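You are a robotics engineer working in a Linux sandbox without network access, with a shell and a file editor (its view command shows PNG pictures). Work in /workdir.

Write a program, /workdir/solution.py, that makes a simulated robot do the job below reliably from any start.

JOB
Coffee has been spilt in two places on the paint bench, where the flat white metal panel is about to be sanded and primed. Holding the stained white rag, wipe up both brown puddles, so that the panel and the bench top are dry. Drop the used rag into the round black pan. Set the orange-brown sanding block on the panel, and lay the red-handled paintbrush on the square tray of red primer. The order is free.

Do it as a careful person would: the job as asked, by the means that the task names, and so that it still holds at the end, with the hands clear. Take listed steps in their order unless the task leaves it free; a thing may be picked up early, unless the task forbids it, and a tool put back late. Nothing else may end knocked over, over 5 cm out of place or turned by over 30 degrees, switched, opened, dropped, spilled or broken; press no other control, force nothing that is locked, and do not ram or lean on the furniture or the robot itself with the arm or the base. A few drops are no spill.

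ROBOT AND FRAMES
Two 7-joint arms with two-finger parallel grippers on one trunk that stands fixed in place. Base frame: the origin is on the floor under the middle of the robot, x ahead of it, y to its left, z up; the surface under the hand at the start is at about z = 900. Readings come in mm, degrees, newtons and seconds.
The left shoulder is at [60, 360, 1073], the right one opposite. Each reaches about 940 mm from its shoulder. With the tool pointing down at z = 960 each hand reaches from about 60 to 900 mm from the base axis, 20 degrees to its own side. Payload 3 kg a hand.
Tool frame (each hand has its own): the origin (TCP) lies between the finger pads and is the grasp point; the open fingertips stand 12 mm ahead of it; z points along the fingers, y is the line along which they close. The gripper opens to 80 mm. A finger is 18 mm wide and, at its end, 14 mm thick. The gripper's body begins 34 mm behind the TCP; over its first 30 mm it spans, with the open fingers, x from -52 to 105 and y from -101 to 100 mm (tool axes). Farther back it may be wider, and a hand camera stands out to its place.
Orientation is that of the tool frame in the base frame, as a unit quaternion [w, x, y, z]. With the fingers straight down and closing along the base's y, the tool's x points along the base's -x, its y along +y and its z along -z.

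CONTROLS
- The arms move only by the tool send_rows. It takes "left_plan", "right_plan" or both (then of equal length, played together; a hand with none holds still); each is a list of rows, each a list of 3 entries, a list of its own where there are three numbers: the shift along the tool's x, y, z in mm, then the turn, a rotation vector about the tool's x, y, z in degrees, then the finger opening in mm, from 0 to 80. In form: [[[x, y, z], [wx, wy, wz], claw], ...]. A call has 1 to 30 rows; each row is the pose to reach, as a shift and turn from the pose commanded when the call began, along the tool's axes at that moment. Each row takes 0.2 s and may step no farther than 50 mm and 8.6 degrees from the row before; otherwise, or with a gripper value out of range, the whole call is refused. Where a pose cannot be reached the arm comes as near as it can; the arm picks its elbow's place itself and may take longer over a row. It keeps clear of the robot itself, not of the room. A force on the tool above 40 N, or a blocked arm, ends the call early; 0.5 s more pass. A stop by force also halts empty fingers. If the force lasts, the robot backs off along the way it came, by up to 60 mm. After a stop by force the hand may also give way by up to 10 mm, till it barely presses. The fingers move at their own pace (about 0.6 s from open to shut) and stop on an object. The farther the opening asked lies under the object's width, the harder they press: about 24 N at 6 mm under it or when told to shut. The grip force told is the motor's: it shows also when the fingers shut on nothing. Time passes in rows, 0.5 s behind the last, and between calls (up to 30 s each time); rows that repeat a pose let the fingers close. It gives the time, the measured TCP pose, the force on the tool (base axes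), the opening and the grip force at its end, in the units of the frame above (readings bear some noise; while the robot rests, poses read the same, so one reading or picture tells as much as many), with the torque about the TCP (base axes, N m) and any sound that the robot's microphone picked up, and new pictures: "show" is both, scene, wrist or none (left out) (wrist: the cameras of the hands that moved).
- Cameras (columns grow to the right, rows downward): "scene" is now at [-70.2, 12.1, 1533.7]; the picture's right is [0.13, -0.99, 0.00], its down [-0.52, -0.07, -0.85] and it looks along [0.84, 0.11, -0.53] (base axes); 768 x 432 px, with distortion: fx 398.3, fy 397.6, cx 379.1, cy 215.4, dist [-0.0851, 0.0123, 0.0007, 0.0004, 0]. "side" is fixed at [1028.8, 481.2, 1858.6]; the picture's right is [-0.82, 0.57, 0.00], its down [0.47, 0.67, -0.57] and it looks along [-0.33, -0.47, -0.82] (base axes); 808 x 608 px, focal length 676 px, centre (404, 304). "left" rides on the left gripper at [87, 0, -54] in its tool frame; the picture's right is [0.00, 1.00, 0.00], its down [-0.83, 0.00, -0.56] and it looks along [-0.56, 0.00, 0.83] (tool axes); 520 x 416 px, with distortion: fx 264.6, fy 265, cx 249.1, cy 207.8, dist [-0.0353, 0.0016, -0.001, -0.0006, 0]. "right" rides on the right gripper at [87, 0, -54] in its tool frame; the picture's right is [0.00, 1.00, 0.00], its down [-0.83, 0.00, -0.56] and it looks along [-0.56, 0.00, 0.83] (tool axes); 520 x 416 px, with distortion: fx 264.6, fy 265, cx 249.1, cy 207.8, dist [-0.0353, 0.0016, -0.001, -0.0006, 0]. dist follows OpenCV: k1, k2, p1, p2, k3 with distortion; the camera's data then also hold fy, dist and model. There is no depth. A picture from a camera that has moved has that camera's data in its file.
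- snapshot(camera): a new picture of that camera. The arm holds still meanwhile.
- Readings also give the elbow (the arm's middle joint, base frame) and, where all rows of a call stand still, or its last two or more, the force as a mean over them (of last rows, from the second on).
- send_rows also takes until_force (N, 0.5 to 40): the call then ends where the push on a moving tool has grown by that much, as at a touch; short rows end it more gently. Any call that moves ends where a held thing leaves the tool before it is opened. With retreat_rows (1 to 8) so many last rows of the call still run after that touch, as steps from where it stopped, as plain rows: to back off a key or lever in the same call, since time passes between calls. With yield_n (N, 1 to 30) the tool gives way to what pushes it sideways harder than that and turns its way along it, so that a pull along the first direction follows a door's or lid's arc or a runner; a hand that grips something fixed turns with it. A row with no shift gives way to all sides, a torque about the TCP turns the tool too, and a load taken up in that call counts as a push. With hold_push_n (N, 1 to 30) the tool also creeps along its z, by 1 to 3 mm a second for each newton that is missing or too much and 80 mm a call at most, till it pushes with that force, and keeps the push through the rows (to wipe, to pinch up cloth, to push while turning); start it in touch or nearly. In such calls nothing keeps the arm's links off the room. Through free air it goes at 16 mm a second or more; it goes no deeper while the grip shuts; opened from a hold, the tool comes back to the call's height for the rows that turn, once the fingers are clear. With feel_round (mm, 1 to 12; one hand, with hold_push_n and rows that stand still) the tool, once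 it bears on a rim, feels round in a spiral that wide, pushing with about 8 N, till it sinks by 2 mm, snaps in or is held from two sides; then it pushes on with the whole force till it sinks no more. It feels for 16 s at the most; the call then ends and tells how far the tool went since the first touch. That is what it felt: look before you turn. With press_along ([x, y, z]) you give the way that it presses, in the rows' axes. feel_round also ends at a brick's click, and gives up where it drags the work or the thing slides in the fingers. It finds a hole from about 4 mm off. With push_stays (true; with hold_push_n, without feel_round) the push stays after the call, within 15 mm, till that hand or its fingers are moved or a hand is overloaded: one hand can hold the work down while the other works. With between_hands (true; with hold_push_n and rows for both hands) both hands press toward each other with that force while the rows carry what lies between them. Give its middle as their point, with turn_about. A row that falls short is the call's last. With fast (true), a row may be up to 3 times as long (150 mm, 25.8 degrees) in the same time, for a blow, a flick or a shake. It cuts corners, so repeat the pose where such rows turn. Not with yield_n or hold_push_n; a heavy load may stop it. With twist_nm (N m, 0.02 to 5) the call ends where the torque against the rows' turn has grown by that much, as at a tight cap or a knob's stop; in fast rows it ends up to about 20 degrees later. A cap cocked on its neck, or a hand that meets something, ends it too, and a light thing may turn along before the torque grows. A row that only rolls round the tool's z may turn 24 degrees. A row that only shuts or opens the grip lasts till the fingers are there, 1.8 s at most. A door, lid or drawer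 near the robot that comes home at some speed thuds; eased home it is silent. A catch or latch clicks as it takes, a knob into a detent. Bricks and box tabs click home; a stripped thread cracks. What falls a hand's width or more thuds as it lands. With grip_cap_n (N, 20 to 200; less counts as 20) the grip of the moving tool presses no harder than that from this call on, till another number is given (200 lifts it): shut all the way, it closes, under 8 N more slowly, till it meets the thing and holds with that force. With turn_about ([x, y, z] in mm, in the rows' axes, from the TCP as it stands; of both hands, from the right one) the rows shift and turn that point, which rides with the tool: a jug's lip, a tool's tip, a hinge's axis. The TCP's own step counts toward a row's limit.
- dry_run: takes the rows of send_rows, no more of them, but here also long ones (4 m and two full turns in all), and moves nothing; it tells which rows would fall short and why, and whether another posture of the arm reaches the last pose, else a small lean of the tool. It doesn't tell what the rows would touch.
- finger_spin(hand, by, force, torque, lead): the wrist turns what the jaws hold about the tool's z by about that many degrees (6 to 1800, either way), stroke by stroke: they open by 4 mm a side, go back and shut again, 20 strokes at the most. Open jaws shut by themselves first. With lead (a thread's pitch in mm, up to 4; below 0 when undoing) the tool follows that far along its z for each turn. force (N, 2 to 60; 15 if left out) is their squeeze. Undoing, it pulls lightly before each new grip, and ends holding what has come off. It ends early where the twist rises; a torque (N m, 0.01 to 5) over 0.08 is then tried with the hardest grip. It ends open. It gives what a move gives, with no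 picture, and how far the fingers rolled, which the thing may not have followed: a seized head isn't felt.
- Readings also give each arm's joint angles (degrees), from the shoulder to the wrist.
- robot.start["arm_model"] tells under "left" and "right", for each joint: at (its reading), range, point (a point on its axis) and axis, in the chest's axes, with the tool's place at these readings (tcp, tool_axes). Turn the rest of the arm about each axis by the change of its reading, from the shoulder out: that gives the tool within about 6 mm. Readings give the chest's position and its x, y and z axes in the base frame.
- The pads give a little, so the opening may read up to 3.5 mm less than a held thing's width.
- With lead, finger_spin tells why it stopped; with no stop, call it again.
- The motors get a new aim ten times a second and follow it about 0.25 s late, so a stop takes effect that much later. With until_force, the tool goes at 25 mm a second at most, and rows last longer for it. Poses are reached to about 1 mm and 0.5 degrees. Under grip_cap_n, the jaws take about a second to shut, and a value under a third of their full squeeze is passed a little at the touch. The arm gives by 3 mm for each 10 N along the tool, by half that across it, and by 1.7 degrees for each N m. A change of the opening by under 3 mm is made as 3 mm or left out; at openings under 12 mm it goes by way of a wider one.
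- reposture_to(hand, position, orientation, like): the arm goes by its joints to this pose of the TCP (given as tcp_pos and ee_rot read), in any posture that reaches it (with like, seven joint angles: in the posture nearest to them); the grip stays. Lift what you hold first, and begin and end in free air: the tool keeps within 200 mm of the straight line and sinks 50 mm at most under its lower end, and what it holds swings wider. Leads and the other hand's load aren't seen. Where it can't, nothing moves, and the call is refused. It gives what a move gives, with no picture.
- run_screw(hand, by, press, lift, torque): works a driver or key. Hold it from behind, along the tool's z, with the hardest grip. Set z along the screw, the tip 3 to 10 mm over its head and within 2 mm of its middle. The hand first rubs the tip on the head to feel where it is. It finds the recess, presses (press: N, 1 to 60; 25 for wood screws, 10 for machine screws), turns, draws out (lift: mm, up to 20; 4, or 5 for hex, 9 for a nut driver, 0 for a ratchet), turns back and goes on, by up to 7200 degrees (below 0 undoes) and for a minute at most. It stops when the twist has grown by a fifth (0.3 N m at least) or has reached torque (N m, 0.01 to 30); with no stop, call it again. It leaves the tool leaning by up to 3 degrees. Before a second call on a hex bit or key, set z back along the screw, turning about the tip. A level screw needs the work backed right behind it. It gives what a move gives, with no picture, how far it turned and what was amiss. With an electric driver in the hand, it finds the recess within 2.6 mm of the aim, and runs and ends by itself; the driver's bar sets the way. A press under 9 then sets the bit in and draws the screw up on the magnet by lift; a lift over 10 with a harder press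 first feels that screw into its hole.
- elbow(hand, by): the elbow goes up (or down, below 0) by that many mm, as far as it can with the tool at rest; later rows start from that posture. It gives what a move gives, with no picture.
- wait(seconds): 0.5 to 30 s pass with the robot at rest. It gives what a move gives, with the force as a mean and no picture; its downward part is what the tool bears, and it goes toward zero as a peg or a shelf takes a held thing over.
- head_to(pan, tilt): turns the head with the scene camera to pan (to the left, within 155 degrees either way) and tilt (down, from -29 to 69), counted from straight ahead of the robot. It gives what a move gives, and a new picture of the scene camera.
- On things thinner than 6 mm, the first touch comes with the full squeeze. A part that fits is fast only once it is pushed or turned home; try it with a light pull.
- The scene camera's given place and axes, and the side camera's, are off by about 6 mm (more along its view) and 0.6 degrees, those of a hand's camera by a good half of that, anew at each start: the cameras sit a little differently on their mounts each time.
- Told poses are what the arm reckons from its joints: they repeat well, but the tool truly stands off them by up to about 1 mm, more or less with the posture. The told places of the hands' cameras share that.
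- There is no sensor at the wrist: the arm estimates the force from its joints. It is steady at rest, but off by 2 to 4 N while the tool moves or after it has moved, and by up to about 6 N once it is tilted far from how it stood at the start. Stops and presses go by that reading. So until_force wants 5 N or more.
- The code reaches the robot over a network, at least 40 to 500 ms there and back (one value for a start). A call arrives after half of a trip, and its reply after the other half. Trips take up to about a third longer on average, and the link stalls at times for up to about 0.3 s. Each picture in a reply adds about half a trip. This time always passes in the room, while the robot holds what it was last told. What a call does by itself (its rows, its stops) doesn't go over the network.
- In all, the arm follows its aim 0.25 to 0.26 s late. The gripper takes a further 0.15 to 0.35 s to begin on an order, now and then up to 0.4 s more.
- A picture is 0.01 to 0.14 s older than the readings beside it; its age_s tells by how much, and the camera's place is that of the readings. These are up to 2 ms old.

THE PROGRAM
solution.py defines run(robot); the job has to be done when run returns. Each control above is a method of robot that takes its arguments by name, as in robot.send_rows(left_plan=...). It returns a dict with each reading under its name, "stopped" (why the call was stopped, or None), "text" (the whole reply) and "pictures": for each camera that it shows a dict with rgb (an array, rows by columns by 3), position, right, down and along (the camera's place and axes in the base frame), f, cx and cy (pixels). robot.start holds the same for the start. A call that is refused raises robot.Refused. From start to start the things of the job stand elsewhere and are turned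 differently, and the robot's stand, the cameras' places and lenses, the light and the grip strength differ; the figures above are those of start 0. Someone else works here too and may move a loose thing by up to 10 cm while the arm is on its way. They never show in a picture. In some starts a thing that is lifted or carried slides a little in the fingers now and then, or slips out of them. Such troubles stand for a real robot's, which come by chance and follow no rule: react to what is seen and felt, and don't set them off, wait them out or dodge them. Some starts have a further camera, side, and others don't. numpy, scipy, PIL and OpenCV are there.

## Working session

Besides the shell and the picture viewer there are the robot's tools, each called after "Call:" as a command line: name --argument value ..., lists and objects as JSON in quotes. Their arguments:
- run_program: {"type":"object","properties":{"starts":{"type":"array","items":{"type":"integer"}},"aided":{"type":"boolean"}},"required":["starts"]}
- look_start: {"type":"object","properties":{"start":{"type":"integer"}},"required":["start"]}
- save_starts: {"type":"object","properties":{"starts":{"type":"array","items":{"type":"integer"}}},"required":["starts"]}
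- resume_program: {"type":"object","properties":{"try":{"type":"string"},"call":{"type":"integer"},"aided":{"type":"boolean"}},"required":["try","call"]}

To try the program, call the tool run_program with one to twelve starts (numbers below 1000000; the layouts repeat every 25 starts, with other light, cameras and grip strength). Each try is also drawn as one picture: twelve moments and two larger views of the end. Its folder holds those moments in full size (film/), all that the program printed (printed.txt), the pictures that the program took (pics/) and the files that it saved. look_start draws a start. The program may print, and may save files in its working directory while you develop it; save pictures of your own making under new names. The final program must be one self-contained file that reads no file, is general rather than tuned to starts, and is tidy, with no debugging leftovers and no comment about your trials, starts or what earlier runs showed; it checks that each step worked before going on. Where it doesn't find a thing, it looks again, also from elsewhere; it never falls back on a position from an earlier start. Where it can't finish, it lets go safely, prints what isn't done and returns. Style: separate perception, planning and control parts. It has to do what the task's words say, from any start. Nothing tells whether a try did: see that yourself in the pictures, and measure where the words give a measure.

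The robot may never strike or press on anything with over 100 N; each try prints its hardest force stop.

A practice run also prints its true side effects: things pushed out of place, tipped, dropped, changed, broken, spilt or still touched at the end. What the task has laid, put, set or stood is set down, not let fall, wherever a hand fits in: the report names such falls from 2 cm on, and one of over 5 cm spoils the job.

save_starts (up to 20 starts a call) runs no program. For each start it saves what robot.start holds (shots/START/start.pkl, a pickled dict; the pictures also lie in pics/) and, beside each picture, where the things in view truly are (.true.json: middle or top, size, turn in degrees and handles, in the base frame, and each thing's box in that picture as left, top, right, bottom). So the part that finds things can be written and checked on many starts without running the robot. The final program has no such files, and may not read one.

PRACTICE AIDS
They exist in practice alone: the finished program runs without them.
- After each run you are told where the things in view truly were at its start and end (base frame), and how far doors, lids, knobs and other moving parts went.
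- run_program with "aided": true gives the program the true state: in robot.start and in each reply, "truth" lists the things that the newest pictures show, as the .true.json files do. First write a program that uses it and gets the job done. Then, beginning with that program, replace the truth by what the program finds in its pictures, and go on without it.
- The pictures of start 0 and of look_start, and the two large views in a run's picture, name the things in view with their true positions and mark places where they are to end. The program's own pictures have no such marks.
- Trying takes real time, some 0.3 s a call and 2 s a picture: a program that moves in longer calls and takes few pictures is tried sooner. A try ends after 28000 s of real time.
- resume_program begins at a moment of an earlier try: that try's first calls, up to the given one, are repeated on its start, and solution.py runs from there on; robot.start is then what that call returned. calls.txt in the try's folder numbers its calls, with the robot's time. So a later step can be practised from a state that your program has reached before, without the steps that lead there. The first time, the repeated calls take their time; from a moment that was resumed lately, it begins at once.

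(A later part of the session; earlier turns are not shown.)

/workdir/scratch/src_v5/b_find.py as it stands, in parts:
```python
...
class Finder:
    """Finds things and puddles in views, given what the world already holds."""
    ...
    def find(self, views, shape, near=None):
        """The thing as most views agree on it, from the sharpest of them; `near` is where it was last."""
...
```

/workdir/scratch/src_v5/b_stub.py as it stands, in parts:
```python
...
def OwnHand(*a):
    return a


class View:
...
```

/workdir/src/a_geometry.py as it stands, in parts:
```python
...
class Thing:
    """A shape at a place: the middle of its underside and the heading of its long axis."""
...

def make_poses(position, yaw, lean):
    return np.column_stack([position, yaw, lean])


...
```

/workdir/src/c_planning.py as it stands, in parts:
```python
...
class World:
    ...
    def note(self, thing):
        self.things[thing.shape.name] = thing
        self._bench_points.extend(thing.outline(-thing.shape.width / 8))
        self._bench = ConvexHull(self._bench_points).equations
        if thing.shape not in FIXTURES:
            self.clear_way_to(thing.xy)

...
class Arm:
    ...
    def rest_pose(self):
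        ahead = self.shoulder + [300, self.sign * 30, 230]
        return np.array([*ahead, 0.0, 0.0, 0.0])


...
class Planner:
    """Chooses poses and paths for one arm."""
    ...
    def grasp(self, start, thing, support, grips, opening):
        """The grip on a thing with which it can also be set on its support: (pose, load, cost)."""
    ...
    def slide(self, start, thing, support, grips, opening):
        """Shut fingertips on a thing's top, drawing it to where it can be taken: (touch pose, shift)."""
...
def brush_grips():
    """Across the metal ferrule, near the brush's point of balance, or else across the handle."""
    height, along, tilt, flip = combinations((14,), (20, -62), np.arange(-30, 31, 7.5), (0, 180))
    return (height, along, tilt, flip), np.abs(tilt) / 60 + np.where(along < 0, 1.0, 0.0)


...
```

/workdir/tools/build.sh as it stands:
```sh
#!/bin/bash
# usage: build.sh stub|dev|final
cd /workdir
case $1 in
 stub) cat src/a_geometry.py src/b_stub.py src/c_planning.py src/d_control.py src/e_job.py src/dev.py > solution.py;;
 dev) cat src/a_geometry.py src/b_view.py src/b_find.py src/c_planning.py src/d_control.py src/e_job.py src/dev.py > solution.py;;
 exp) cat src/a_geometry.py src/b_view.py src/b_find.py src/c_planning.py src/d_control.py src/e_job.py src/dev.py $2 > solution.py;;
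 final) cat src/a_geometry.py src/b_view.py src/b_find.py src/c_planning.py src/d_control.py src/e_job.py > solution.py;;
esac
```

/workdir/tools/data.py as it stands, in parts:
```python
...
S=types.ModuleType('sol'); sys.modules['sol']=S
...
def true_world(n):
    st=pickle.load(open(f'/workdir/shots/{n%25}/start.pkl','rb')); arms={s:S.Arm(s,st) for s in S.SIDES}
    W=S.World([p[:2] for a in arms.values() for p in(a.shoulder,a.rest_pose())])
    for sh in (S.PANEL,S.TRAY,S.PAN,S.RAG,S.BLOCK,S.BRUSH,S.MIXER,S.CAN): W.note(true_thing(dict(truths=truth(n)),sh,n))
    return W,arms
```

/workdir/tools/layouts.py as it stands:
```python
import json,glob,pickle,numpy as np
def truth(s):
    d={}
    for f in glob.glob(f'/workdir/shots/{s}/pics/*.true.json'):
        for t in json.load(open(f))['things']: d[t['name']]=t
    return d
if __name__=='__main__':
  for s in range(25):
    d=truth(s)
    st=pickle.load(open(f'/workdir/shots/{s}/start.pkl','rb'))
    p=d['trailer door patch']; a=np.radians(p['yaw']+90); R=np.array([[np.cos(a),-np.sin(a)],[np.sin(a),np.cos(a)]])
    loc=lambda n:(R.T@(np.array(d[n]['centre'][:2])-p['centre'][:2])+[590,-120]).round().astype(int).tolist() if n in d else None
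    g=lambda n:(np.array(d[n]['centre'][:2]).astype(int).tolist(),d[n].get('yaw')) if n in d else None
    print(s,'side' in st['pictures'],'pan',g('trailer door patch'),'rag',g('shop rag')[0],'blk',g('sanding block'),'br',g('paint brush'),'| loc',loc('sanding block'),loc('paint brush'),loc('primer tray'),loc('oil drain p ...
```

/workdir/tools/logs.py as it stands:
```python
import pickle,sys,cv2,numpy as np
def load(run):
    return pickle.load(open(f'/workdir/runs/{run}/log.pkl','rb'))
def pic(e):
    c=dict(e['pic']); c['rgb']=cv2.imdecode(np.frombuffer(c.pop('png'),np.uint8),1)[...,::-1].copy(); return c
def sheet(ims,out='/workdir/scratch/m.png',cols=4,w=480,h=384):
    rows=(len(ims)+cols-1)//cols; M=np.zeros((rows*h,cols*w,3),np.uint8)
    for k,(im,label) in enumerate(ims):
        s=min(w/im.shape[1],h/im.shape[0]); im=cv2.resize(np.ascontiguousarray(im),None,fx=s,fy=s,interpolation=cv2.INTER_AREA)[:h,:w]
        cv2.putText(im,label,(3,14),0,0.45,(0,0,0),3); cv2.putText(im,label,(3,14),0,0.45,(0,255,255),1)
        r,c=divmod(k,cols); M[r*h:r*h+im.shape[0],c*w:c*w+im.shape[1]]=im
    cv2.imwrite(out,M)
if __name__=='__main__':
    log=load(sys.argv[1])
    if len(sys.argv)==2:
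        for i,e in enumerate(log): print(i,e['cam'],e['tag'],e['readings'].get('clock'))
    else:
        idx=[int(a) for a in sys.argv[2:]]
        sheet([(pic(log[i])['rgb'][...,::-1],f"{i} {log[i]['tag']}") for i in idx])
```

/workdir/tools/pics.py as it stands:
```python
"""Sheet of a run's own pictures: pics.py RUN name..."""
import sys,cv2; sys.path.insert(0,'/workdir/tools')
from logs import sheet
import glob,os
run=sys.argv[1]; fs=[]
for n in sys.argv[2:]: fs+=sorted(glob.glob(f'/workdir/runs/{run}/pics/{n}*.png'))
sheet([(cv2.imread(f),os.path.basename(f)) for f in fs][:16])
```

View /workdir/scratch/m.png

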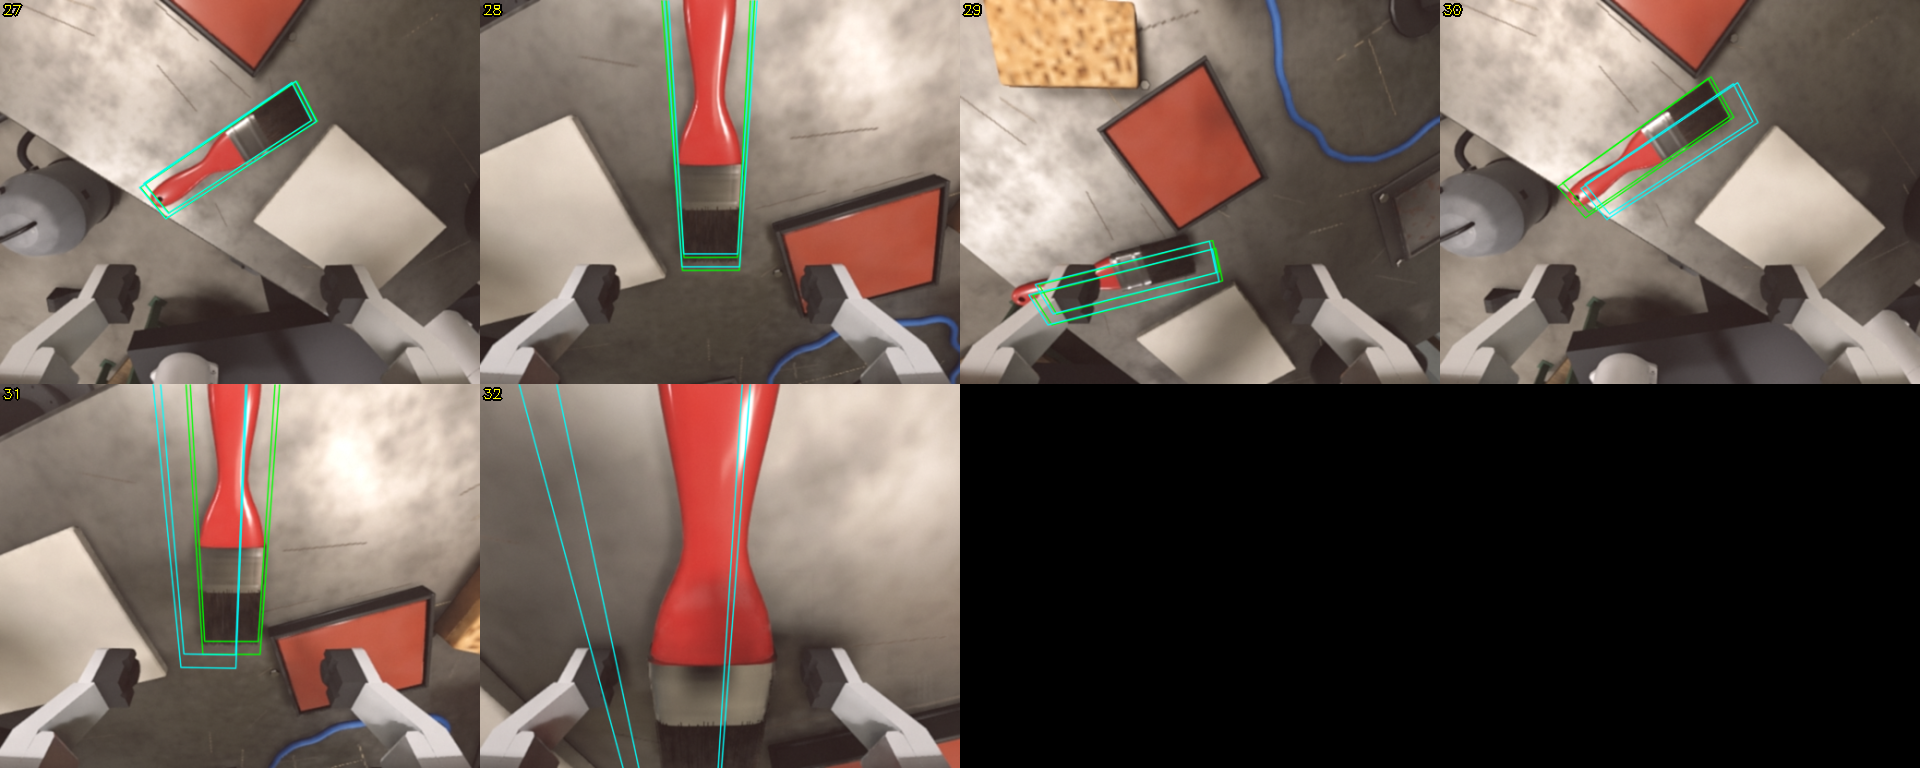

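```bash
cd /workdir; tools/build.sh final; python3 tools/lint.py; cmp solution.py scratch/final_v6.py && wc -l solution.py
```

```text
unused __getitem__ 887
unused __contains__ 892
2019 lines
2018 solution.py
```

Call:
run_program --starts '[248,249,250,251,252,253,254,255,256,257,258,264]'

```text
start 248: the program ran to its end; ended at 538 s after 206 calls; force stops 0; side effects: none; picture: runs/039_start248/film.png
truly, at the start (base frame, mm): shop rag middle [970.0, -251.0, 901.0], its own corners [[867.0, -179.0, 901.0], [900.0, -353.0, 901.0], [1070.0, -318.0, 903.0], [1042.0, -150.0, 901.0]], 100% lying open; oil drain pan middle [770.0, -310.0, 930.0], turned 90.0 degrees; sanding block middle [739.0, 537.0, 915.0], turned 167.0 degrees; trailer door patch middle [590.0, -120.0, 906.0], turned -90.0 degrees; paint brush middle [576.0, 138.0, 908.0], turned 73.0 degrees; primer tray middle [710.0, 180.0, 908.0], turned 90.0 degrees; paint mixer lid middle [907.0, 480.0, 1157.0], turned to -0.0 degrees (shut 0.0, open 100.0); spray gun middle [990.0, 181.0, 999.0], turned -90.0 degrees
truly, at the end (base frame, mm): shop rag middle [769.0, -315.0, 921.0], its own corners [[734.0, -244.0, 905.0], [712.0, -341.0, 905.0], [784.0, -320.0, 905.0], [813.0, -317.0, 905.0]], 33% lying open; oil drain pan middle [770.0, -310.0, 930.0], turned 90.0 degrees; sanding block middle [591.0, -119.0, 927.0], turned 90.0 degrees; trailer door patch middle [590.0, -120.0, 906.0], turned -90.0 degrees; paint brush middle [710.0, 180.0, 923.0], turned 95.0 degrees; primer tray middle [710.0, 180.0, 908.0], turned 90.0 degrees
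truly, parts that move: paint mixer lid turns from 0 (shut) to 100 (open) degrees: -0 at the start, -0 to -0 on the way, -0 at the end; spray gun trigger turns from 0 (shut) to 22 (open) degrees: -0 at the start, -0 to -0 on the way, -0 at the end; paint mixer timer dial turns from 0 (shut) to 180 (open) degrees: 0 at the start, 0 to 0 on the way, 0 at the end; paint bench disc drawer slides from 0 (shut) to 359 (open) mm: 0 at the start, 0 to 0 on the way, 0 at the end; paint bench buckle drawer slides from 0 (shut) to 359 (open) mm: 0 at the start, 0 to 0 on the way, 0 at the end
Setback: the paintbrush is not in the fingers
Setback: the sanding block is not in the fingers
Setback: the sanding block is not in the fingers
The job is done.

start 249: the program ran to its end; ended at 444 s after 176 calls; force stops 0; side effects: none; picture: runs/039_start249/film.png
truly, at the start (base frame, mm): shop rag middle [756.0, -263.0, 901.0], its own corners [[734.0, -139.0, 901.0], [634.0, -285.0, 901.0], [779.0, -381.0, 903.0], [878.0, -243.0, 901.0]], 100% lying open; oil drain pan middle [573.0, -163.0, 930.0], turned 45.0 degrees; sanding block middle [862.0, 531.0, 915.0], turned 85.0 degrees; trailer door patch middle [580.0, 99.0, 906.0], turned -135.0 degrees; paint brush middle [748.0, 320.0, 908.0], turned -131.0 degrees; primer tray middle [877.0, 226.0, 908.0], turned 45.0 degrees
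truly, at the end (base frame, mm): shop rag middle [575.0, -176.0, 925.0], its own corners [[548.0, -196.0, 905.0], [598.0, -209.0, 905.0], [588.0, -168.0, 906.0], [521.0, -166.0, 905.0]], 25% lying open; oil drain pan middle [573.0, -163.0, 930.0], turned 45.0 degrees; sanding block middle [581.0, 99.0, 927.0], turned 45.0 degrees; trailer door patch middle [580.0, 99.0, 906.0], turned -135.0 degrees; paint brush middle [878.0, 227.0, 923.0], turned -166.0 degrees; primer tray middle [877.0, 226.0, 908.0], turned 45.0 degrees
truly, parts that move: spray gun trigger turns from 0 (shut) to 22 (open) degrees: -0 at the start, -0 to -0 on the way, -0 at the end; paint mixer lid turns from 0 (shut) to 100 (open) degrees: -0 at the start, -0 to -0 on the way, -0 at the end; paint mixer timer dial turns from 0 (shut) to 180 (open) degrees: 0 at the start, 0 to 0 on the way, 0 at the end; paint bench disc drawer slides from 0 (shut) to 359 (open) mm: 0 at the start, 0 to 0 on the way, 0 at the end
Setback: the paintbrush is not in the fingers
Setback: the paintbrush is not in the fingers
The job is done.

start 250: the program ran to its end; ended at 565 s after 229 calls; force stops 0; side effects: none; picture: runs/039_start250/film.png
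truly, at the start (base frame, mm): shop rag middle [970.0, -251.0, 901.0], its own corners [[867.0, -180.0, 901.0], [900.0, -353.0, 901.0], [1070.0, -319.0, 903.0], [1042.0, -151.0, 901.0]], 100% lying open; oil drain pan middle [770.0, -310.0, 930.0], turned 90.0 degrees; sanding block middle [617.0, 437.0, 915.0], turned -93.0 degrees; trailer door patch middle [590.0, -120.0, 906.0], turned -90.0 degrees; paint brush middle [496.0, 283.0, 908.0], turned -92.0 degrees; primer tray middle [710.0, 180.0, 908.0], turned 90.0 degrees; paint mixer lid middle [908.0, 480.0, 1157.0], turned to -0.0 degrees (shut 0.0, open 100.0); paint mixer timer dial middle [787.0, 530.0, 955.0], turned to 0.0 degrees (shut 0.0, open 180.0); sealed enamel can middle [590.0, 600.0, 950.0], turned -90.0 degrees; spray gun middle [990.0, 181.0, 999.0], turned -90.0 degrees
truly, at the end (base frame, mm): shop rag middle [773.0, -324.0, 919.0], its own corners [[692.0, -340.0, 905.0], [761.0, -349.0, 906.0], [798.0, -312.0, 905.0], [782.0, -279.0, 905.0]], 31% lying open; oil drain pan middle [770.0, -310.0, 930.0], turned 90.0 degrees; sanding block middle [591.0, -120.0, 927.0], turned -90.0 degrees; trailer door patch middle [590.0, -120.0, 906.0], turned -90.0 degrees; paint brush middle [603.0, 209.0, 908.0], turned -99.0 degrees; primer tray middle [710.0, 180.0, 908.0], turned 90.0 degrees
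truly, parts that move: paint mixer lid turns from 0 (shut) to 100 (open) degrees: -0 at the start, -0 to -0 on the way, -0 at the end; paint mixer timer dial turns from 0 (shut) to 180 (open) degrees: 0 at the start, 0 to 0 on the way, 0 at the end; spray gun trigger turns from 0 (shut) to 22 (open) degrees: -0 at the start, -0 to -0 on the way, -0 at the end; paint bench disc drawer slides from 0 (shut) to 359 (open) mm: 0 at the start, 0 to 0 on the way, 0 at the end; paint bench buckle drawer slides from 0 (shut) to 359 (open) mm: 0 at the start, 0 to 0 on the way, 0 at the end
Setback: the paintbrush is not in the fingers
Setback: the paintbrush is not in the fingers
Setback: no way to take the paintbrush
Setback: no way to take the paintbrush
Setback: no way to take the paintbrush
Setback: no way to take the paintbrush
Setback: no way to take the paintbrush
Setback: no way to take the paintbrush
Setback: no way to take the paintbrush
Setback: no way to take the paintbrush
Not done: the paintbrush is not on the tray

start 251: the program ran to its end; ended at 337 s after 130 calls; force stops 0; side effects: none; picture: runs/039_start251/film.png
truly, at the start (base frame, mm): shop rag middle [970.0, -251.0, 901.0], its own corners [[867.0, -179.0, 901.0], [900.0, -353.0, 901.0], [1070.0, -318.0, 903.0], [1042.0, -150.0, 901.0]], 100% lying open; oil drain pan middle [770.0, -310.0, 930.0], turned 90.0 degrees; sanding block middle [648.0, 377.0, 915.0], turned 42.0 degrees; trailer door patch middle [590.0, -120.0, 906.0], turned -90.0 degrees; paint brush middle [487.0, 281.0, 908.0], turned 83.0 degrees; primer tray middle [710.0, 180.0, 908.0], turned 90.0 degrees; paint mixer lid middle [907.0, 480.0, 1157.0], turned to -0.0 degrees (shut 0.0,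 open 100.0); paint mixer timer dial middle [786.0, 530.0, 955.0], turned to 0.0 degrees (shut 0.0, open 180.0); spray gun middle [990.0, 181.0, 999.0], turned -90.0 degrees
truly, at the end (base frame, mm): shop rag middle [775.0, -320.0, 921.0], its own corners [[711.0, -280.0, 905.0], [709.0, -312.0, 905.0], [759.0, -332.0, 905.0], [817.0, -306.0, 905.0]], 28% lying open; oil drain pan middle [770.0, -310.0, 930.0], turned 90.0 degrees; sanding block middle [592.0, -121.0, 927.0], turned -89.0 degrees; trailer door patch middle [591.0, -119.0, 906.0], turned -90.0 degrees; paint brush middle [710.0, 182.0, 923.0], turned 89.0 degrees; primer tray middle [710.0, 180.0, 908.0], turned 90.0 degrees
truly, parts that move: paint mixer lid turns from 0 (shut) to 100 (open) degrees: -0 at the start, -0 to -0 on the way, -0 at the end; paint mixer timer dial turns from 0 (shut) to 180 (open) degrees: 0 at the start, 0 to 0 on the way, 0 at the end; spray gun trigger turns from 0 (shut) to 22 (open) degrees: -0 at the start, -0 to -0 on the way, -0 at the end; paint bench disc drawer slides from 0 (shut) to 359 (open) mm: 0 at the start, 0 to 0 on the way, 0 at the end; paint bench buckle drawer slides from 0 (shut) to 359 (open) mm: 0 at the start, 0 to 0 on the way, 0 at the end
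The job is done.

start 252: the program ran to its end; ended at 407 s after 146 calls; force stops 0; side effects: none; picture: runs/039_start252/film.png
truly, at the start (base frame, mm): shop rag middle [721.0, -369.0, 901.0], its own corners [[698.0, -246.0, 901.0], [599.0, -391.0, 901.0], [743.0, -487.0, 903.0], [843.0, -349.0, 901.0]], 100% lying open; oil drain pan middle [537.0, -269.0, 930.0], turned 45.0 degrees; sanding block middle [952.0, 425.0, 915.0], turned -83.0 degrees; trailer door patch middle [544.0, -7.0, 906.0], turned -135.0 degrees; paint brush middle [713.0, 187.0, 908.0], turned 39.0 degrees; primer tray middle [841.0, 120.0, 908.0], turned 45.0 degrees
truly, at the end (base frame, mm): shop rag middle [544.0, -279.0, 925.0], its own corners [[507.0, -311.0, 905.0], [601.0, -299.0, 905.0], [587.0, -247.0, 905.0], [511.0, -292.0, 905.0]], 27% lying open; oil drain pan middle [537.0, -269.0, 930.0], turned 45.0 degrees; sanding block middle [543.0, -6.0, 927.0], turned -135.0 degrees; trailer door patch middle [544.0, -7.0, 906.0], turned -135.0 degrees; paint brush middle [834.0, 119.0, 924.0], turned -180.0 degrees; primer tray middle [841.0, 120.0, 908.0], turned 45.0 degrees
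truly, parts that move: spray gun trigger turns from 0 (shut) to 22 (open) degrees: -0 at the start, -0 to -0 on the way, -0 at the end; paint mixer lid turns from 0 (shut) to 100 (open) degrees: -0 at the start, -0 to -0 on the way, -0 at the end; paint mixer timer dial turns from 0 (shut) to 180 (open) degrees: 0 at the start, 0 to 0 on the way, 0 at the end
The job is done.

start 253: the program ran to its end; ended at 506 s after 163 calls; force stops 0; side effects: none; picture: runs/039_start253/film.png
truly, at the start (base frame, mm): shop rag middle [721.0, -369.0, 901.0], its own corners [[698.0, -245.0, 901.0], [599.0, -391.0, 901.0], [743.0, -487.0, 903.0], [843.0, -349.0, 901.0]], 100% lying open; oil drain pan middle [537.0, -269.0, 930.0], turned 45.0 degrees; sanding block middle [961.0, 425.0, 915.0], turned -49.0 degrees; trailer door patch middle [544.0, -7.0, 906.0], turned -135.0 degrees; paint brush middle [675.0, 250.0, 908.0], turned -161.0 degrees; primer tray middle [841.0, 120.0, 908.0], turned 45.0 degrees
truly, at the end (base frame, mm): shop rag middle [539.0, -263.0, 921.0], its own corners [[506.0, -291.0, 930.0], [488.0, -308.0, 905.0], [591.0, -236.0, 905.0], [577.0, -263.0, 905.0]], 35% lying open; oil drain pan middle [537.0, -269.0, 930.0], turned 45.0 degrees; sanding block middle [542.0, -5.0, 927.0], turned -135.0 degrees; trailer door patch middle [544.0, -7.0, 906.0], turned -135.0 degrees; paint brush middle [845.0, 119.0, 923.0], turned 180.0 degrees; primer tray middle [841.0, 120.0, 908.0], turned 45.0 degrees
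truly, parts that move: spray gun trigger turns from 0 (shut) to 22 (open) degrees: -0 at the start, -0 to -0 on the way, -0 at the end; paint mixer lid turns from 0 (shut) to 100 (open) degrees: -0 at the start, -0 to -0 on the way, -0 at the end; paint mixer timer dial turns from 0 (shut) to 180 (open) degrees: 0 at the start, 0 to 0 on the way, 0 at the end; paint bench buckle drawer slides from 0 (shut) to 359 (open) mm: 0 at the start, 0 to 0 on the way, 0 at the end
Setback: the sanding block is not in the fingers
The job is done.

start 254: the program ran to its end; ended at 492 s after 177 calls; force stops 0; side effects: none; picture: runs/039_start254/film.png
truly, at the start (base frame, mm): shop rag middle [685.0, -333.0, 901.0], its own corners [[663.0, -210.0, 901.0], [563.0, -356.0, 901.0], [708.0, -452.0, 903.0], [807.0, -313.0, 901.0]], 100% lying open; oil drain pan middle [502.0, -233.0, 930.0], turned 45.0 degrees; sanding block middle [886.0, 460.0, 915.0], turned -2.0 degrees; trailer door patch middle [509.0, 28.0, 906.0], turned -135.0 degrees; paint brush middle [710.0, 341.0, 908.0], turned -118.0 degrees; primer tray middle [806.0, 156.0, 908.0], turned 45.0 degrees
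truly, at the end (base frame, mm): shop rag middle [494.0, -229.0, 916.0], its own corners [[421.0, -235.0, 905.0], [476.0, -223.0, 905.0], [536.0, -272.0, 905.0], [498.0, -218.0, 905.0]], 30% lying open; oil drain pan middle [502.0, -233.0, 930.0], turned 45.0 degrees; sanding block middle [508.0, 31.0, 927.0], turned 44.0 degrees; trailer door patch middle [509.0, 28.0, 906.0], turned -135.0 degrees; paint brush middle [810.0, 160.0, 923.0], turned -149.0 degrees; primer tray middle [806.0, 156.0, 908.0], turned 45.0 degrees
truly, parts that move: spray gun trigger turns from 0 (shut) to 22 (open) degrees: -0 at the start, -0 to -0 on the way, -0 at the end; paint mixer lid turns from 0 (shut) to 100 (open) degrees: -0 at the start, -0 to -0 on the way, -0 at the end; paint mixer timer dial turns from 0 (shut) to 180 (open) degrees: 0 at the start, 0 to 0 on the way, 0 at the end; paint bench disc drawer slides from 0 (shut) to 359 (open) mm: 0 at the start, 0 to 0 on the way, 0 at the end; paint bench buckle drawer slides from 0 (shut) to 359 (open) mm: 0 at the start, 0 to 0 on the way, 0 at the end
Setback: the paintbrush is not in the fingers
Setback: the paintbrush is not in the fingers
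Setback: the fingers met something on their way down to the sanding block
The job is done.

start 255: the program ran to its end; ended at 329 s after 131 calls; force stops 0; side effects: none; picture: runs/039_start255/film.png
truly, at the start (base frame, mm): shop rag middle [756.0, -263.0, 901.0], its own corners [[734.0, -139.0, 901.0], [634.0, -285.0, 901.0], [779.0, -381.0, 903.0], [878.0, -243.0, 901.0]], 100% lying open; oil drain pan middle [573.0, -163.0, 930.0], turned 45.0 degrees; sanding block middle [895.0, 375.0, 915.0], turned -116.0 degrees; trailer door patch middle [580.0, 99.0, 906.0], turned -135.0 degrees; paint brush middle [716.0, 397.0, 908.0], turned -143.0 degrees; primer tray middle [877.0, 226.0, 908.0], turned 45.0 degrees
truly, at the end (base frame, mm): shop rag middle [569.0, -170.0, 924.0], its own corners [[504.0, -158.0, 905.0], [594.0, -207.0, 905.0], [588.0, -169.0, 905.0], [503.0, -154.0, 905.0]], 30% lying open; oil drain pan middle [573.0, -163.0, 930.0], turned 45.0 degrees; sanding block middle [581.0, 100.0, 927.0], turned -135.0 degrees; trailer door patch middle [580.0, 99.0, 906.0], turned -135.0 degrees; paint brush middle [877.0, 232.0, 923.0], turned -149.0 degrees; primer tray middle [877.0, 226.0, 908.0], turned 45.0 degrees
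truly, parts that move: spray gun trigger turns from 0 (shut) to 22 (open) degrees: -0 at the start, -0 to -0 on the way, -0 at the end; paint mixer lid turns from 0 (shut) to 100 (open) degrees: -0 at the start, -0 to -0 on the way, -0 at the end; paint mixer timer dial turns from 0 (shut) to 180 (open) degrees: 0 at the start, 0 to 0 on the way, 0 at the end
The job is done.

start 256: the program ran to its end; ended at 407 s after 140 calls; force stops 0; side effects: none; picture: runs/039_start256/film.png
truly, at the start (base frame, mm): shop rag middle [721.0, -298.0, 901.0], its own corners [[698.0, -175.0, 901.0], [599.0, -320.0, 901.0], [743.0, -417.0, 903.0], [843.0, -278.0, 901.0]], 100% lying open; oil drain pan middle [537.0, -198.0, 930.0], turned 45.0 degrees; sanding block middle [945.0, 386.0, 915.0], turned 115.0 degrees; trailer door patch middle [544.0, 64.0, 906.0], turned -135.0 degrees; paint brush middle [769.0, 407.0, 908.0], turned -139.0 degrees; primer tray middle [841.0, 191.0, 908.0], turned 45.0 degrees
truly, at the end (base frame, mm): shop rag middle [528.0, -204.0, 925.0], its own corners [[467.0, -206.0, 905.0], [513.0, -207.0, 905.0], [586.0, -168.0, 905.0], [520.0, -163.0, 905.0]], 24% lying open; oil drain pan middle [537.0, -198.0, 930.0], turned 45.0 degrees; sanding block middle [542.0, 62.0, 927.0], turned 45.0 degrees; trailer door patch middle [544.0, 64.0, 906.0], turned -135.0 degrees; paint brush middle [845.0, 192.0, 923.0], turned -151.0 degrees; primer tray middle [841.0, 191.0, 908.0], turned 45.0 degrees
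truly, parts that move: spray gun trigger turns from 0 (shut) to 22 (open) degrees: -0 at the start, -0 to -0 on the way, -0 at the end; paint mixer lid turns from 0 (shut) to 100 (open) degrees: -0 at the start, -0 to -0 on the way, -0 at the end; paint mixer timer dial turns from 0 (shut) to 180 (open) degrees: 0 at the start, 0 to 0 on the way, 0 at the end; paint bench disc drawer slides from 0 (shut) to 359 (open) mm: 0 at the start, 0 to 0 on the way, 0 at the end; paint bench buckle drawer slides from 0 (shut) to 359 (open) mm: 0 at the start, 0 to 0 on the way, 0 at the end
The job is done.

start 257: the program ran to its end; ended at 433 s after 169 calls; force stops 0; side effects: none; picture: runs/039_start257/film.png
truly, at the start (base frame, mm): shop rag middle [770.0, 249.0, 901.0], its own corners [[667.0, 321.0, 901.0], [700.0, 147.0, 901.0], [870.0, 182.0, 903.0], [842.0, 349.0, 901.0]], 100% lying open; oil drain pan middle [570.0, 190.0, 930.0], turned 90.0 degrees; sanding block middle [511.0, 898.0, 915.0], turned 95.0 degrees; trailer door patch middle [390.0, 380.0, 906.0], turned -90.0 degrees; paint brush middle [339.0, 579.0, 908.0], turned -173.0 degrees; primer tray middle [510.0, 680.0, 908.0], turned 90.0 degrees
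truly, at the end (base frame, mm): shop rag middle [568.0, 184.0, 923.0], its own corners [[567.0, 207.0, 905.0], [569.0, 235.0, 905.0], [524.0, 126.0, 905.0], [541.0, 161.0, 905.0]], 32% lying open; oil drain pan middle [570.0, 190.0, 930.0], turned 90.0 degrees; sanding block middle [394.0, 379.0, 927.0], turned 120.0 degrees; trailer door patch middle [390.0, 380.0, 906.0], turned -90.0 degrees; paint brush middle [508.0, 676.0, 924.0], turned -89.0 degrees; primer tray middle [510.0, 680.0, 908.0], turned 90.0 degrees
truly, parts that move: spray gun trigger turns from 0 (shut) to 22 (open) degrees: -0 at the start, -0 to -0 on the way, -0 at the end; paint mixer lid turns from 0 (shut) to 100 (open) degrees: -0 at the start, -0 to -0 on the way, -0 at the end; paint mixer timer dial turns from 0 (shut) to 180 (open) degrees: 0 at the start, 0 to 0 on the way, 0 at the end
Setback: the sanding block is not in the fingers
The job is done.

start 258: the program ran to its end; ended at 407 s after 166 calls; force stops 0; side effects: none; picture: runs/039_start258/film.png
truly, at the start (base frame, mm): shop rag middle [721.0, -298.0, 901.0], its own corners [[698.0, -175.0, 901.0], [599.0, -320.0, 901.0], [743.0, -417.0, 903.0], [843.0, -278.0, 901.0]], 100% lying open; oil drain pan middle [537.0, -198.0, 930.0], turned 45.0 degrees; sanding block middle [914.0, 396.0, 915.0], turned 73.0 degrees; trailer door patch middle [544.0, 64.0, 906.0], turned -135.0 degrees; paint brush middle [829.0, 464.0, 908.0], turned -137.0 degrees; primer tray middle [841.0, 191.0, 908.0], turned 45.0 degrees
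truly, at the end (base frame, mm): shop rag middle [544.0, -214.0, 924.0], its own corners [[530.0, -239.0, 905.0], [570.0, -236.0, 905.0], [555.0, -207.0, 905.0], [495.0, -240.0, 905.0]], 30% lying open; oil drain pan middle [537.0, -198.0, 930.0], turned 45.0 degrees; sanding block middle [547.0, 61.0, 927.0], turned 46.0 degrees; trailer door patch middle [544.0, 64.0, 906.0], turned -135.0 degrees; paint brush middle [843.0, 193.0, 923.0], turned -150.0 degrees; primer tray middle [841.0, 191.0, 908.0], turned 45.0 degrees
truly, parts that move: spray gun trigger turns from 0 (shut) to 22 (open) degrees: -0 at the start, -0 to -0 on the way, -0 at the end; paint mixer lid turns from 0 (shut) to 100 (open) degrees: -0 at the start, -0 to -0 on the way, -0 at the end; paint mixer timer dial turns from 0 (shut) to 180 (open) degrees: 0 at the start, 0 to 0 on the way, 0 at the end; paint bench disc drawer slides from 0 (shut) to 359 (open) mm: 0 at the start, 0 to 0 on the way, 0 at the end; paint bench buckle drawer slides from 0 (shut) to 359 (open) mm: 0 at the start, 0 to 0 on the way, 0 at the end
Setback: the paintbrush is not in the fingers
Setback: the sanding block is not in the fingers
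The job is done.

start 264: the program ran to its end; ended at 396 s after 147 calls; force stops 0; side effects: none; picture: runs/039_start264/film.png
truly, at the start (base frame, mm): shop rag middle [721.0, -369.0, 901.0], its own corners [[698.0, -245.0, 901.0], [599.0, -391.0, 901.0], [743.0, -487.0, 903.0], [843.0, -349.0, 901.0]], 100% lying open; oil drain pan middle [537.0, -269.0, 930.0], turned 45.0 degrees; sanding block middle [911.0, 240.0, 915.0], turned -78.0 degrees; trailer door patch middle [544.0, -7.0, 906.0], turned -135.0 degrees; paint brush middle [668.0, 158.0, 908.0], turned -65.0 degrees; primer tray middle [841.0, 120.0, 908.0], turned 45.0 degrees
truly, at the end (base frame, mm): shop rag middle [541.0, -276.0, 926.0], its own corners [[600.0, -270.0, 912.0], [559.0, -251.0, 905.0], [468.0, -288.0, 905.0], [494.0, -277.0, 905.0]], 26% lying open; oil drain pan middle [537.0, -269.0, 930.0], turned 45.0 degrees; sanding block middle [545.0, -7.0, 927.0], turned -135.0 degrees; trailer door patch middle [544.0, -7.0, 906.0], turned -135.0 degrees; paint brush middle [848.0, 121.0, 923.0], turned 179.0 degrees; primer tray middle [841.0, 120.0, 908.0], turned 45.0 degrees
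truly, parts that move: spray gun trigger turns from 0 (shut) to 22 (open) degrees: -0 at the start, -0 to -0 on the way, -0 at the end; paint mixer lid turns from 0 (shut) to 100 (open) degrees: -0 at the start, -0 to -0 on the way, -0 at the end; paint mixer timer dial turns from 0 (shut) to 180 (open) degrees: 0 at the start, 0 to 0 on the way, 0 at the end; paint bench buckle drawer slides from 0 (shut) to 359 (open) mm: 0 at the start, 0 to 0 on the way, 0 at the end
The job is done.
```

```bash
cd /workdir; export OMP_NUM_THREADS=1; ls runs/039_start250/pics/*.png | sed 's/.*\///;s/.png//' | tr '\n' ' '; cat scratch/mc2.py
```

```text
000_left 000_right 000_scene 000_side 004_scene 005_scene 006_scene 007_left 008_right 011_right 014_right 016_right 020_right 034_right 054_right 057_right 075_right 076_scene 077_scene 078_scene 079_left 080_right 082_right 084_right 089_right 091_right 096_left 099_left 102_left 106_left 115_left 117_left 119_left 122_left 124_left 127_left 131_left 133_left 144_left 148_left 150_left 152_left 156_left 160_left 161_scene 169_right 171_right 173_right 175_right 179_left 181_left 184_left 189_left 191_left 193_left 197_left 199_left 202_left 206_left 208_left 210_left 218_right 220_right 223_left 226_left 229_left 233_left 235_left 239_left 243_left 245_left 247_left 251_left 253_left 256_left 263_right 265_right """Rag, tray, panel or pan moved at random: is there still a plan?"""
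import sys; sys.path.insert(0,'/workdir/tools')
from data import *
from dataclasses import replace
import copy
which=sys.argv[1]; N=int(sys.argv[2])
shape={'rag':S.RAG,'tray':S.TRAY,'panel':S.PANEL,'pan':S.PAN}[which]
bare=S.Shape('m',248,248,260)
out=[]
for n in range(25):
    rng=np.random.default_rng(n)
    W,arms=true_world(n); b=W[shape]; k=0
    while k<N:
        t=replace(b,xy=b.xy+rng.uniform(50,100)*S.heading(rng.uniform(0,360)))
        rim=S.rim_of(t.outline(),10)[0]
        others=[replace(o,shape=bare) if o.shape is S.MIXER else o for o in W.things.values() if o.shape is not shape]
        if max(o.margin(rim).max() for o in others)>-4: continue
        k+=1
        W2=copy.deepcopy(W); W2.things=dict(W.things); W2.note(t)
        a=arms['right' if which in('rag','pan') else 'left']; P=S.Planner(a,W2); start=a.rest_pose()
        try:
            if which=='rag':
                pose,load=P.pinch(start,t,60); P.hoist(pose,load); r='ok' if S.apart(pose[:2],t.xy)<50 else 'edge'
            elif which=='pan':
                load=S.Load(S.Shape('rag',120,120,130,round=True),130,hangs=True); W2.forget(S.RAG)
                P.reach(start,S.at_height([t.xy]*2,t.top+np.array([5,180])),70,load,(S.PAN,)); r='ok'
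            else:
                sh,g=(S.BRUSH,S.brush_grips()) if which=='tray' else (S.BLOCK,S.block_grips())
                if which=='panel': W2.forget(S.BRUSH)
                if P.within_easy_reach(start,W2[sh],t,g,80): r='ok'
                else: P.slide(start,W2[sh],t,g,80); r='slide'
        except S.Trouble as e:
            r='FAIL'; print(n,t.xy.round(),round(t.yaw),'span',round(a.span(t.xy)),e,flush=True)
        out.append(r)
print(which,{r:out.count(r) for r in set(out)})
```

View /workdir/runs/039_start250/film.png

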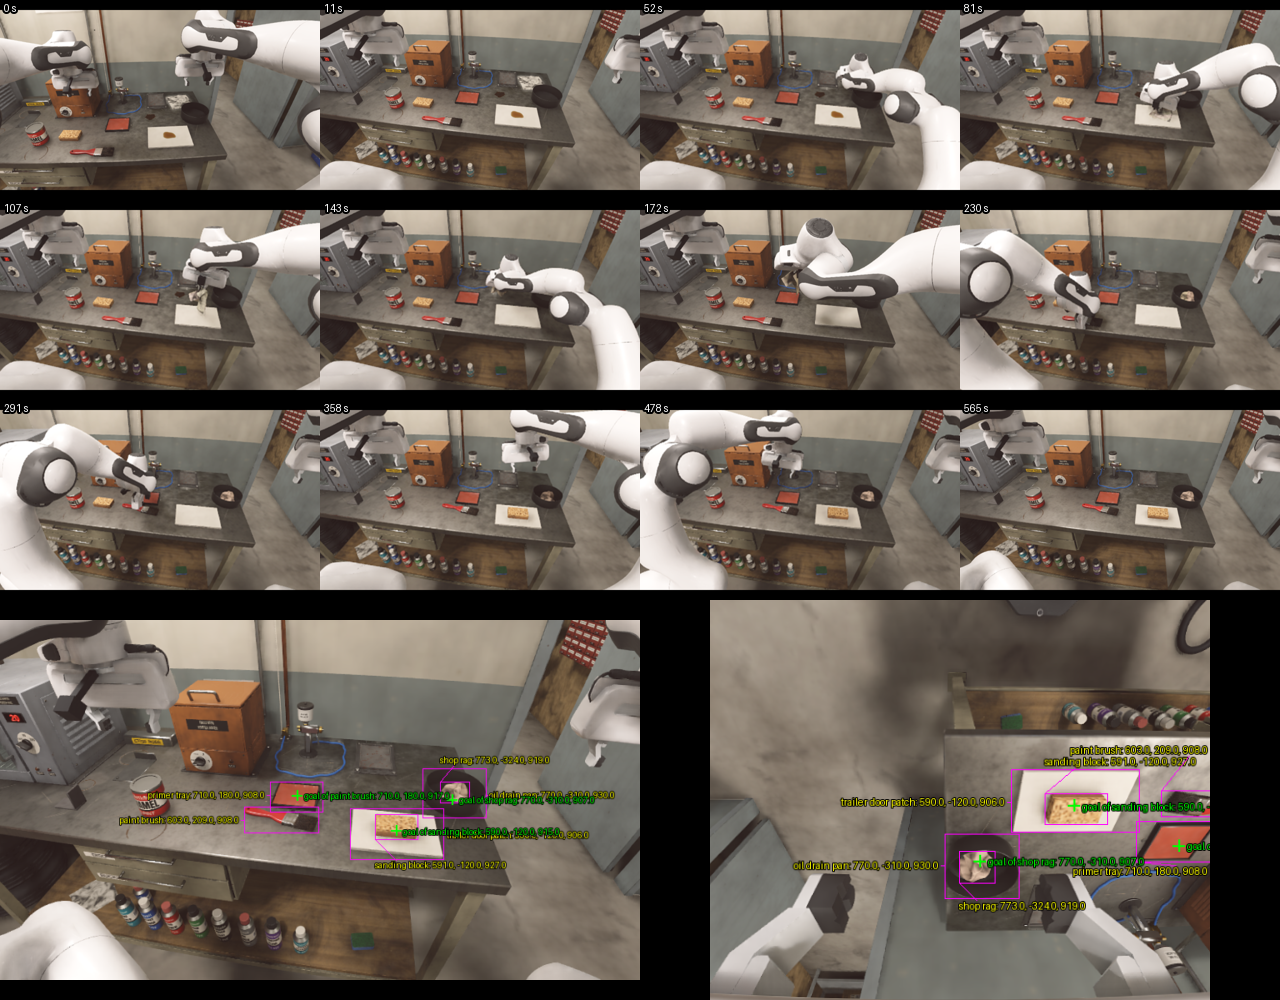

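```bash
cd /workdir; export OMP_NUM_THREADS=1; cat > scratch/t250.py <<'EOF'
import sys,json,time; sys.path.insert(0,'tools')
from data import *
np.set_printoptions(suppress=True,precision=1,linewidth=200)
W,arms=true_world(0); W.note(S.Thing(S.HEAP,W[S.PAN].xy)); W.note(S.Thing(S.BLOCK,np.array([591.,-120]),-90.,912.))
W.note(S.Thing(S.BRUSH,np.array([603.,209]),-99.))
F=S.Finder(W,[a.shoulder[:2] for a in arms.values()]); P=S.Planner(arms['left'],W); start=arms['left'].rest_pose()
for nm in '179 181 184 189 191 193 197 199 202 206'.split():
    c=json.load(open(f'runs/039_start250/pics/{nm}_left.json')); c['rgb']=cv2.imread(f'runs/039_start250/pics/{nm}_left.png')[...,::-1].copy()
    cam=np.array([c['right'],c['down'],c['along']]); R=cam.T@S.CAMERA_AXES; p=np.array(c['position'])-R@S.CAMERA_AT
    v=S.View(c,[S.OwnHand(p,R,80,np.array([60,360,1073.]),np.array([100,360,1370.]))])
    out=[]
    for sh in (S.TRAY,S.BRUSH):
        t=F.find([v],sh,W[sh]); out.append(None if t is None else (t.xy,round(t.yaw,1),t.base))
    print(nm,p,out)
rng=np.random.default_rng(0)
for k in range(8):
    t=S.Thing(S.BRUSH,np.array([603.,209])+(k>0)*rng.normal(0,3,2),-99.); W.note(t)
    try: g=P.grasp(start,t,W[S.TRAY],S.brush_grips(),80); g=(g[1].along,g[1].tilt,round(g[1].height,1),round(g[2],2))
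    except S.Trouble as e: g=e
    try: s=P.slide(start,t,W[S.TRAY],S.brush_grips(),80)[1]
    except S.Trouble as e: s=e
    print(t.xy,g,s)
EOF
python3 scratch/t250.py; python3 tools/pics.py 039_start250 179 181 184 189
```

```text
179 [ 689.6  181.2 1082.5] [(array([712., 179.]), 89.4, 900.0), (array([604., 206.]), -99.5, 900.0)]
181 [ 604.4  203.9 1130.6] [(array([709., 178.]), 90.0, 900.0), (array([603., 206.]), -99.0, 900.0)]
184 [ 609.   244.1 1012.9] [(array([705., 181.]), 90.6, 900.0), (array([600., 209.]), -100.0, 900.0)]
189 [ 688.1  196.4 1083.1] [(array([708., 181.]), 90.0, 900.0), (array([602., 211.]), -99.5, 900.0)]
191 [ 587.   213.9 1130.3] [(array([705., 181.]), 89.4, 900.0), (array([601., 208.]), -100.0, 900.0)]
193 [ 604.8  230.1 1009.3] [(array([705., 181.]), 90.0, 900.0), (array([598., 202.]), -100.0, 900.0)]
197 [ 683.2  196.5 1083.3] [(array([708., 181.]), 90.0, 900.0), (array([602., 211.]), -99.0, 900.0)]
199 [ 586.6  211.9 1130.4] [(array([704., 181.]), 88.8, 900.0), (array([601., 208.]), -100.0, 900.0)]
202 [ 604.8  229.6 1009.3] [(array([705., 181.]), 90.6, 900.0), (array([598., 202.]), -99.5, 900.0)]
206 [ 684.1  196.6 1082.8] [(array([708., 181.]), 90.0, 900.0), (array([601., 210.]), -99.0, 900.0)]
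[603. 209.] (np.float64(-62.0), np.float64(-7.5), np.float64(15.6), np.float64(1.53)) [-32.3  44.5]
[604.9 209.3] (np.float64(-62.0), np.float64(-7.5), np.float64(15.6), np.float64(1.53)) [-32.3  44.5]
[601.4 210.1] (np.float64(-62.0), np.float64(-7.5), np.float64(15.6), np.float64(1.53)) [-32.3  44.5]
[606.9 211.8] (np.float64(-62.0), np.float64(0.0), np.float64(14.5), np.float64(1.42)) [-32.3  44.5]
[600.9 205.2] (np.float64(-62.0), np.float64(-22.5), np.float64(17.0), np.float64(1.78)) [-32.3  44.5]
[601.1 209.1] (np.float64(-62.0), np.float64(-7.5), np.float64(15.6), np.float64(1.53)) [-17.   52.3]
[596.  208.3] (np.float64(-62.0), np.float64(-15.0), np.float64(16.4), np.float64(1.67)) [-17.   52.3]
[599.3 206.8] (np.float64(-62.0), np.float64(-15.0), np.float64(16.4), np.float64(1.67)) [-17.   52.3]
```

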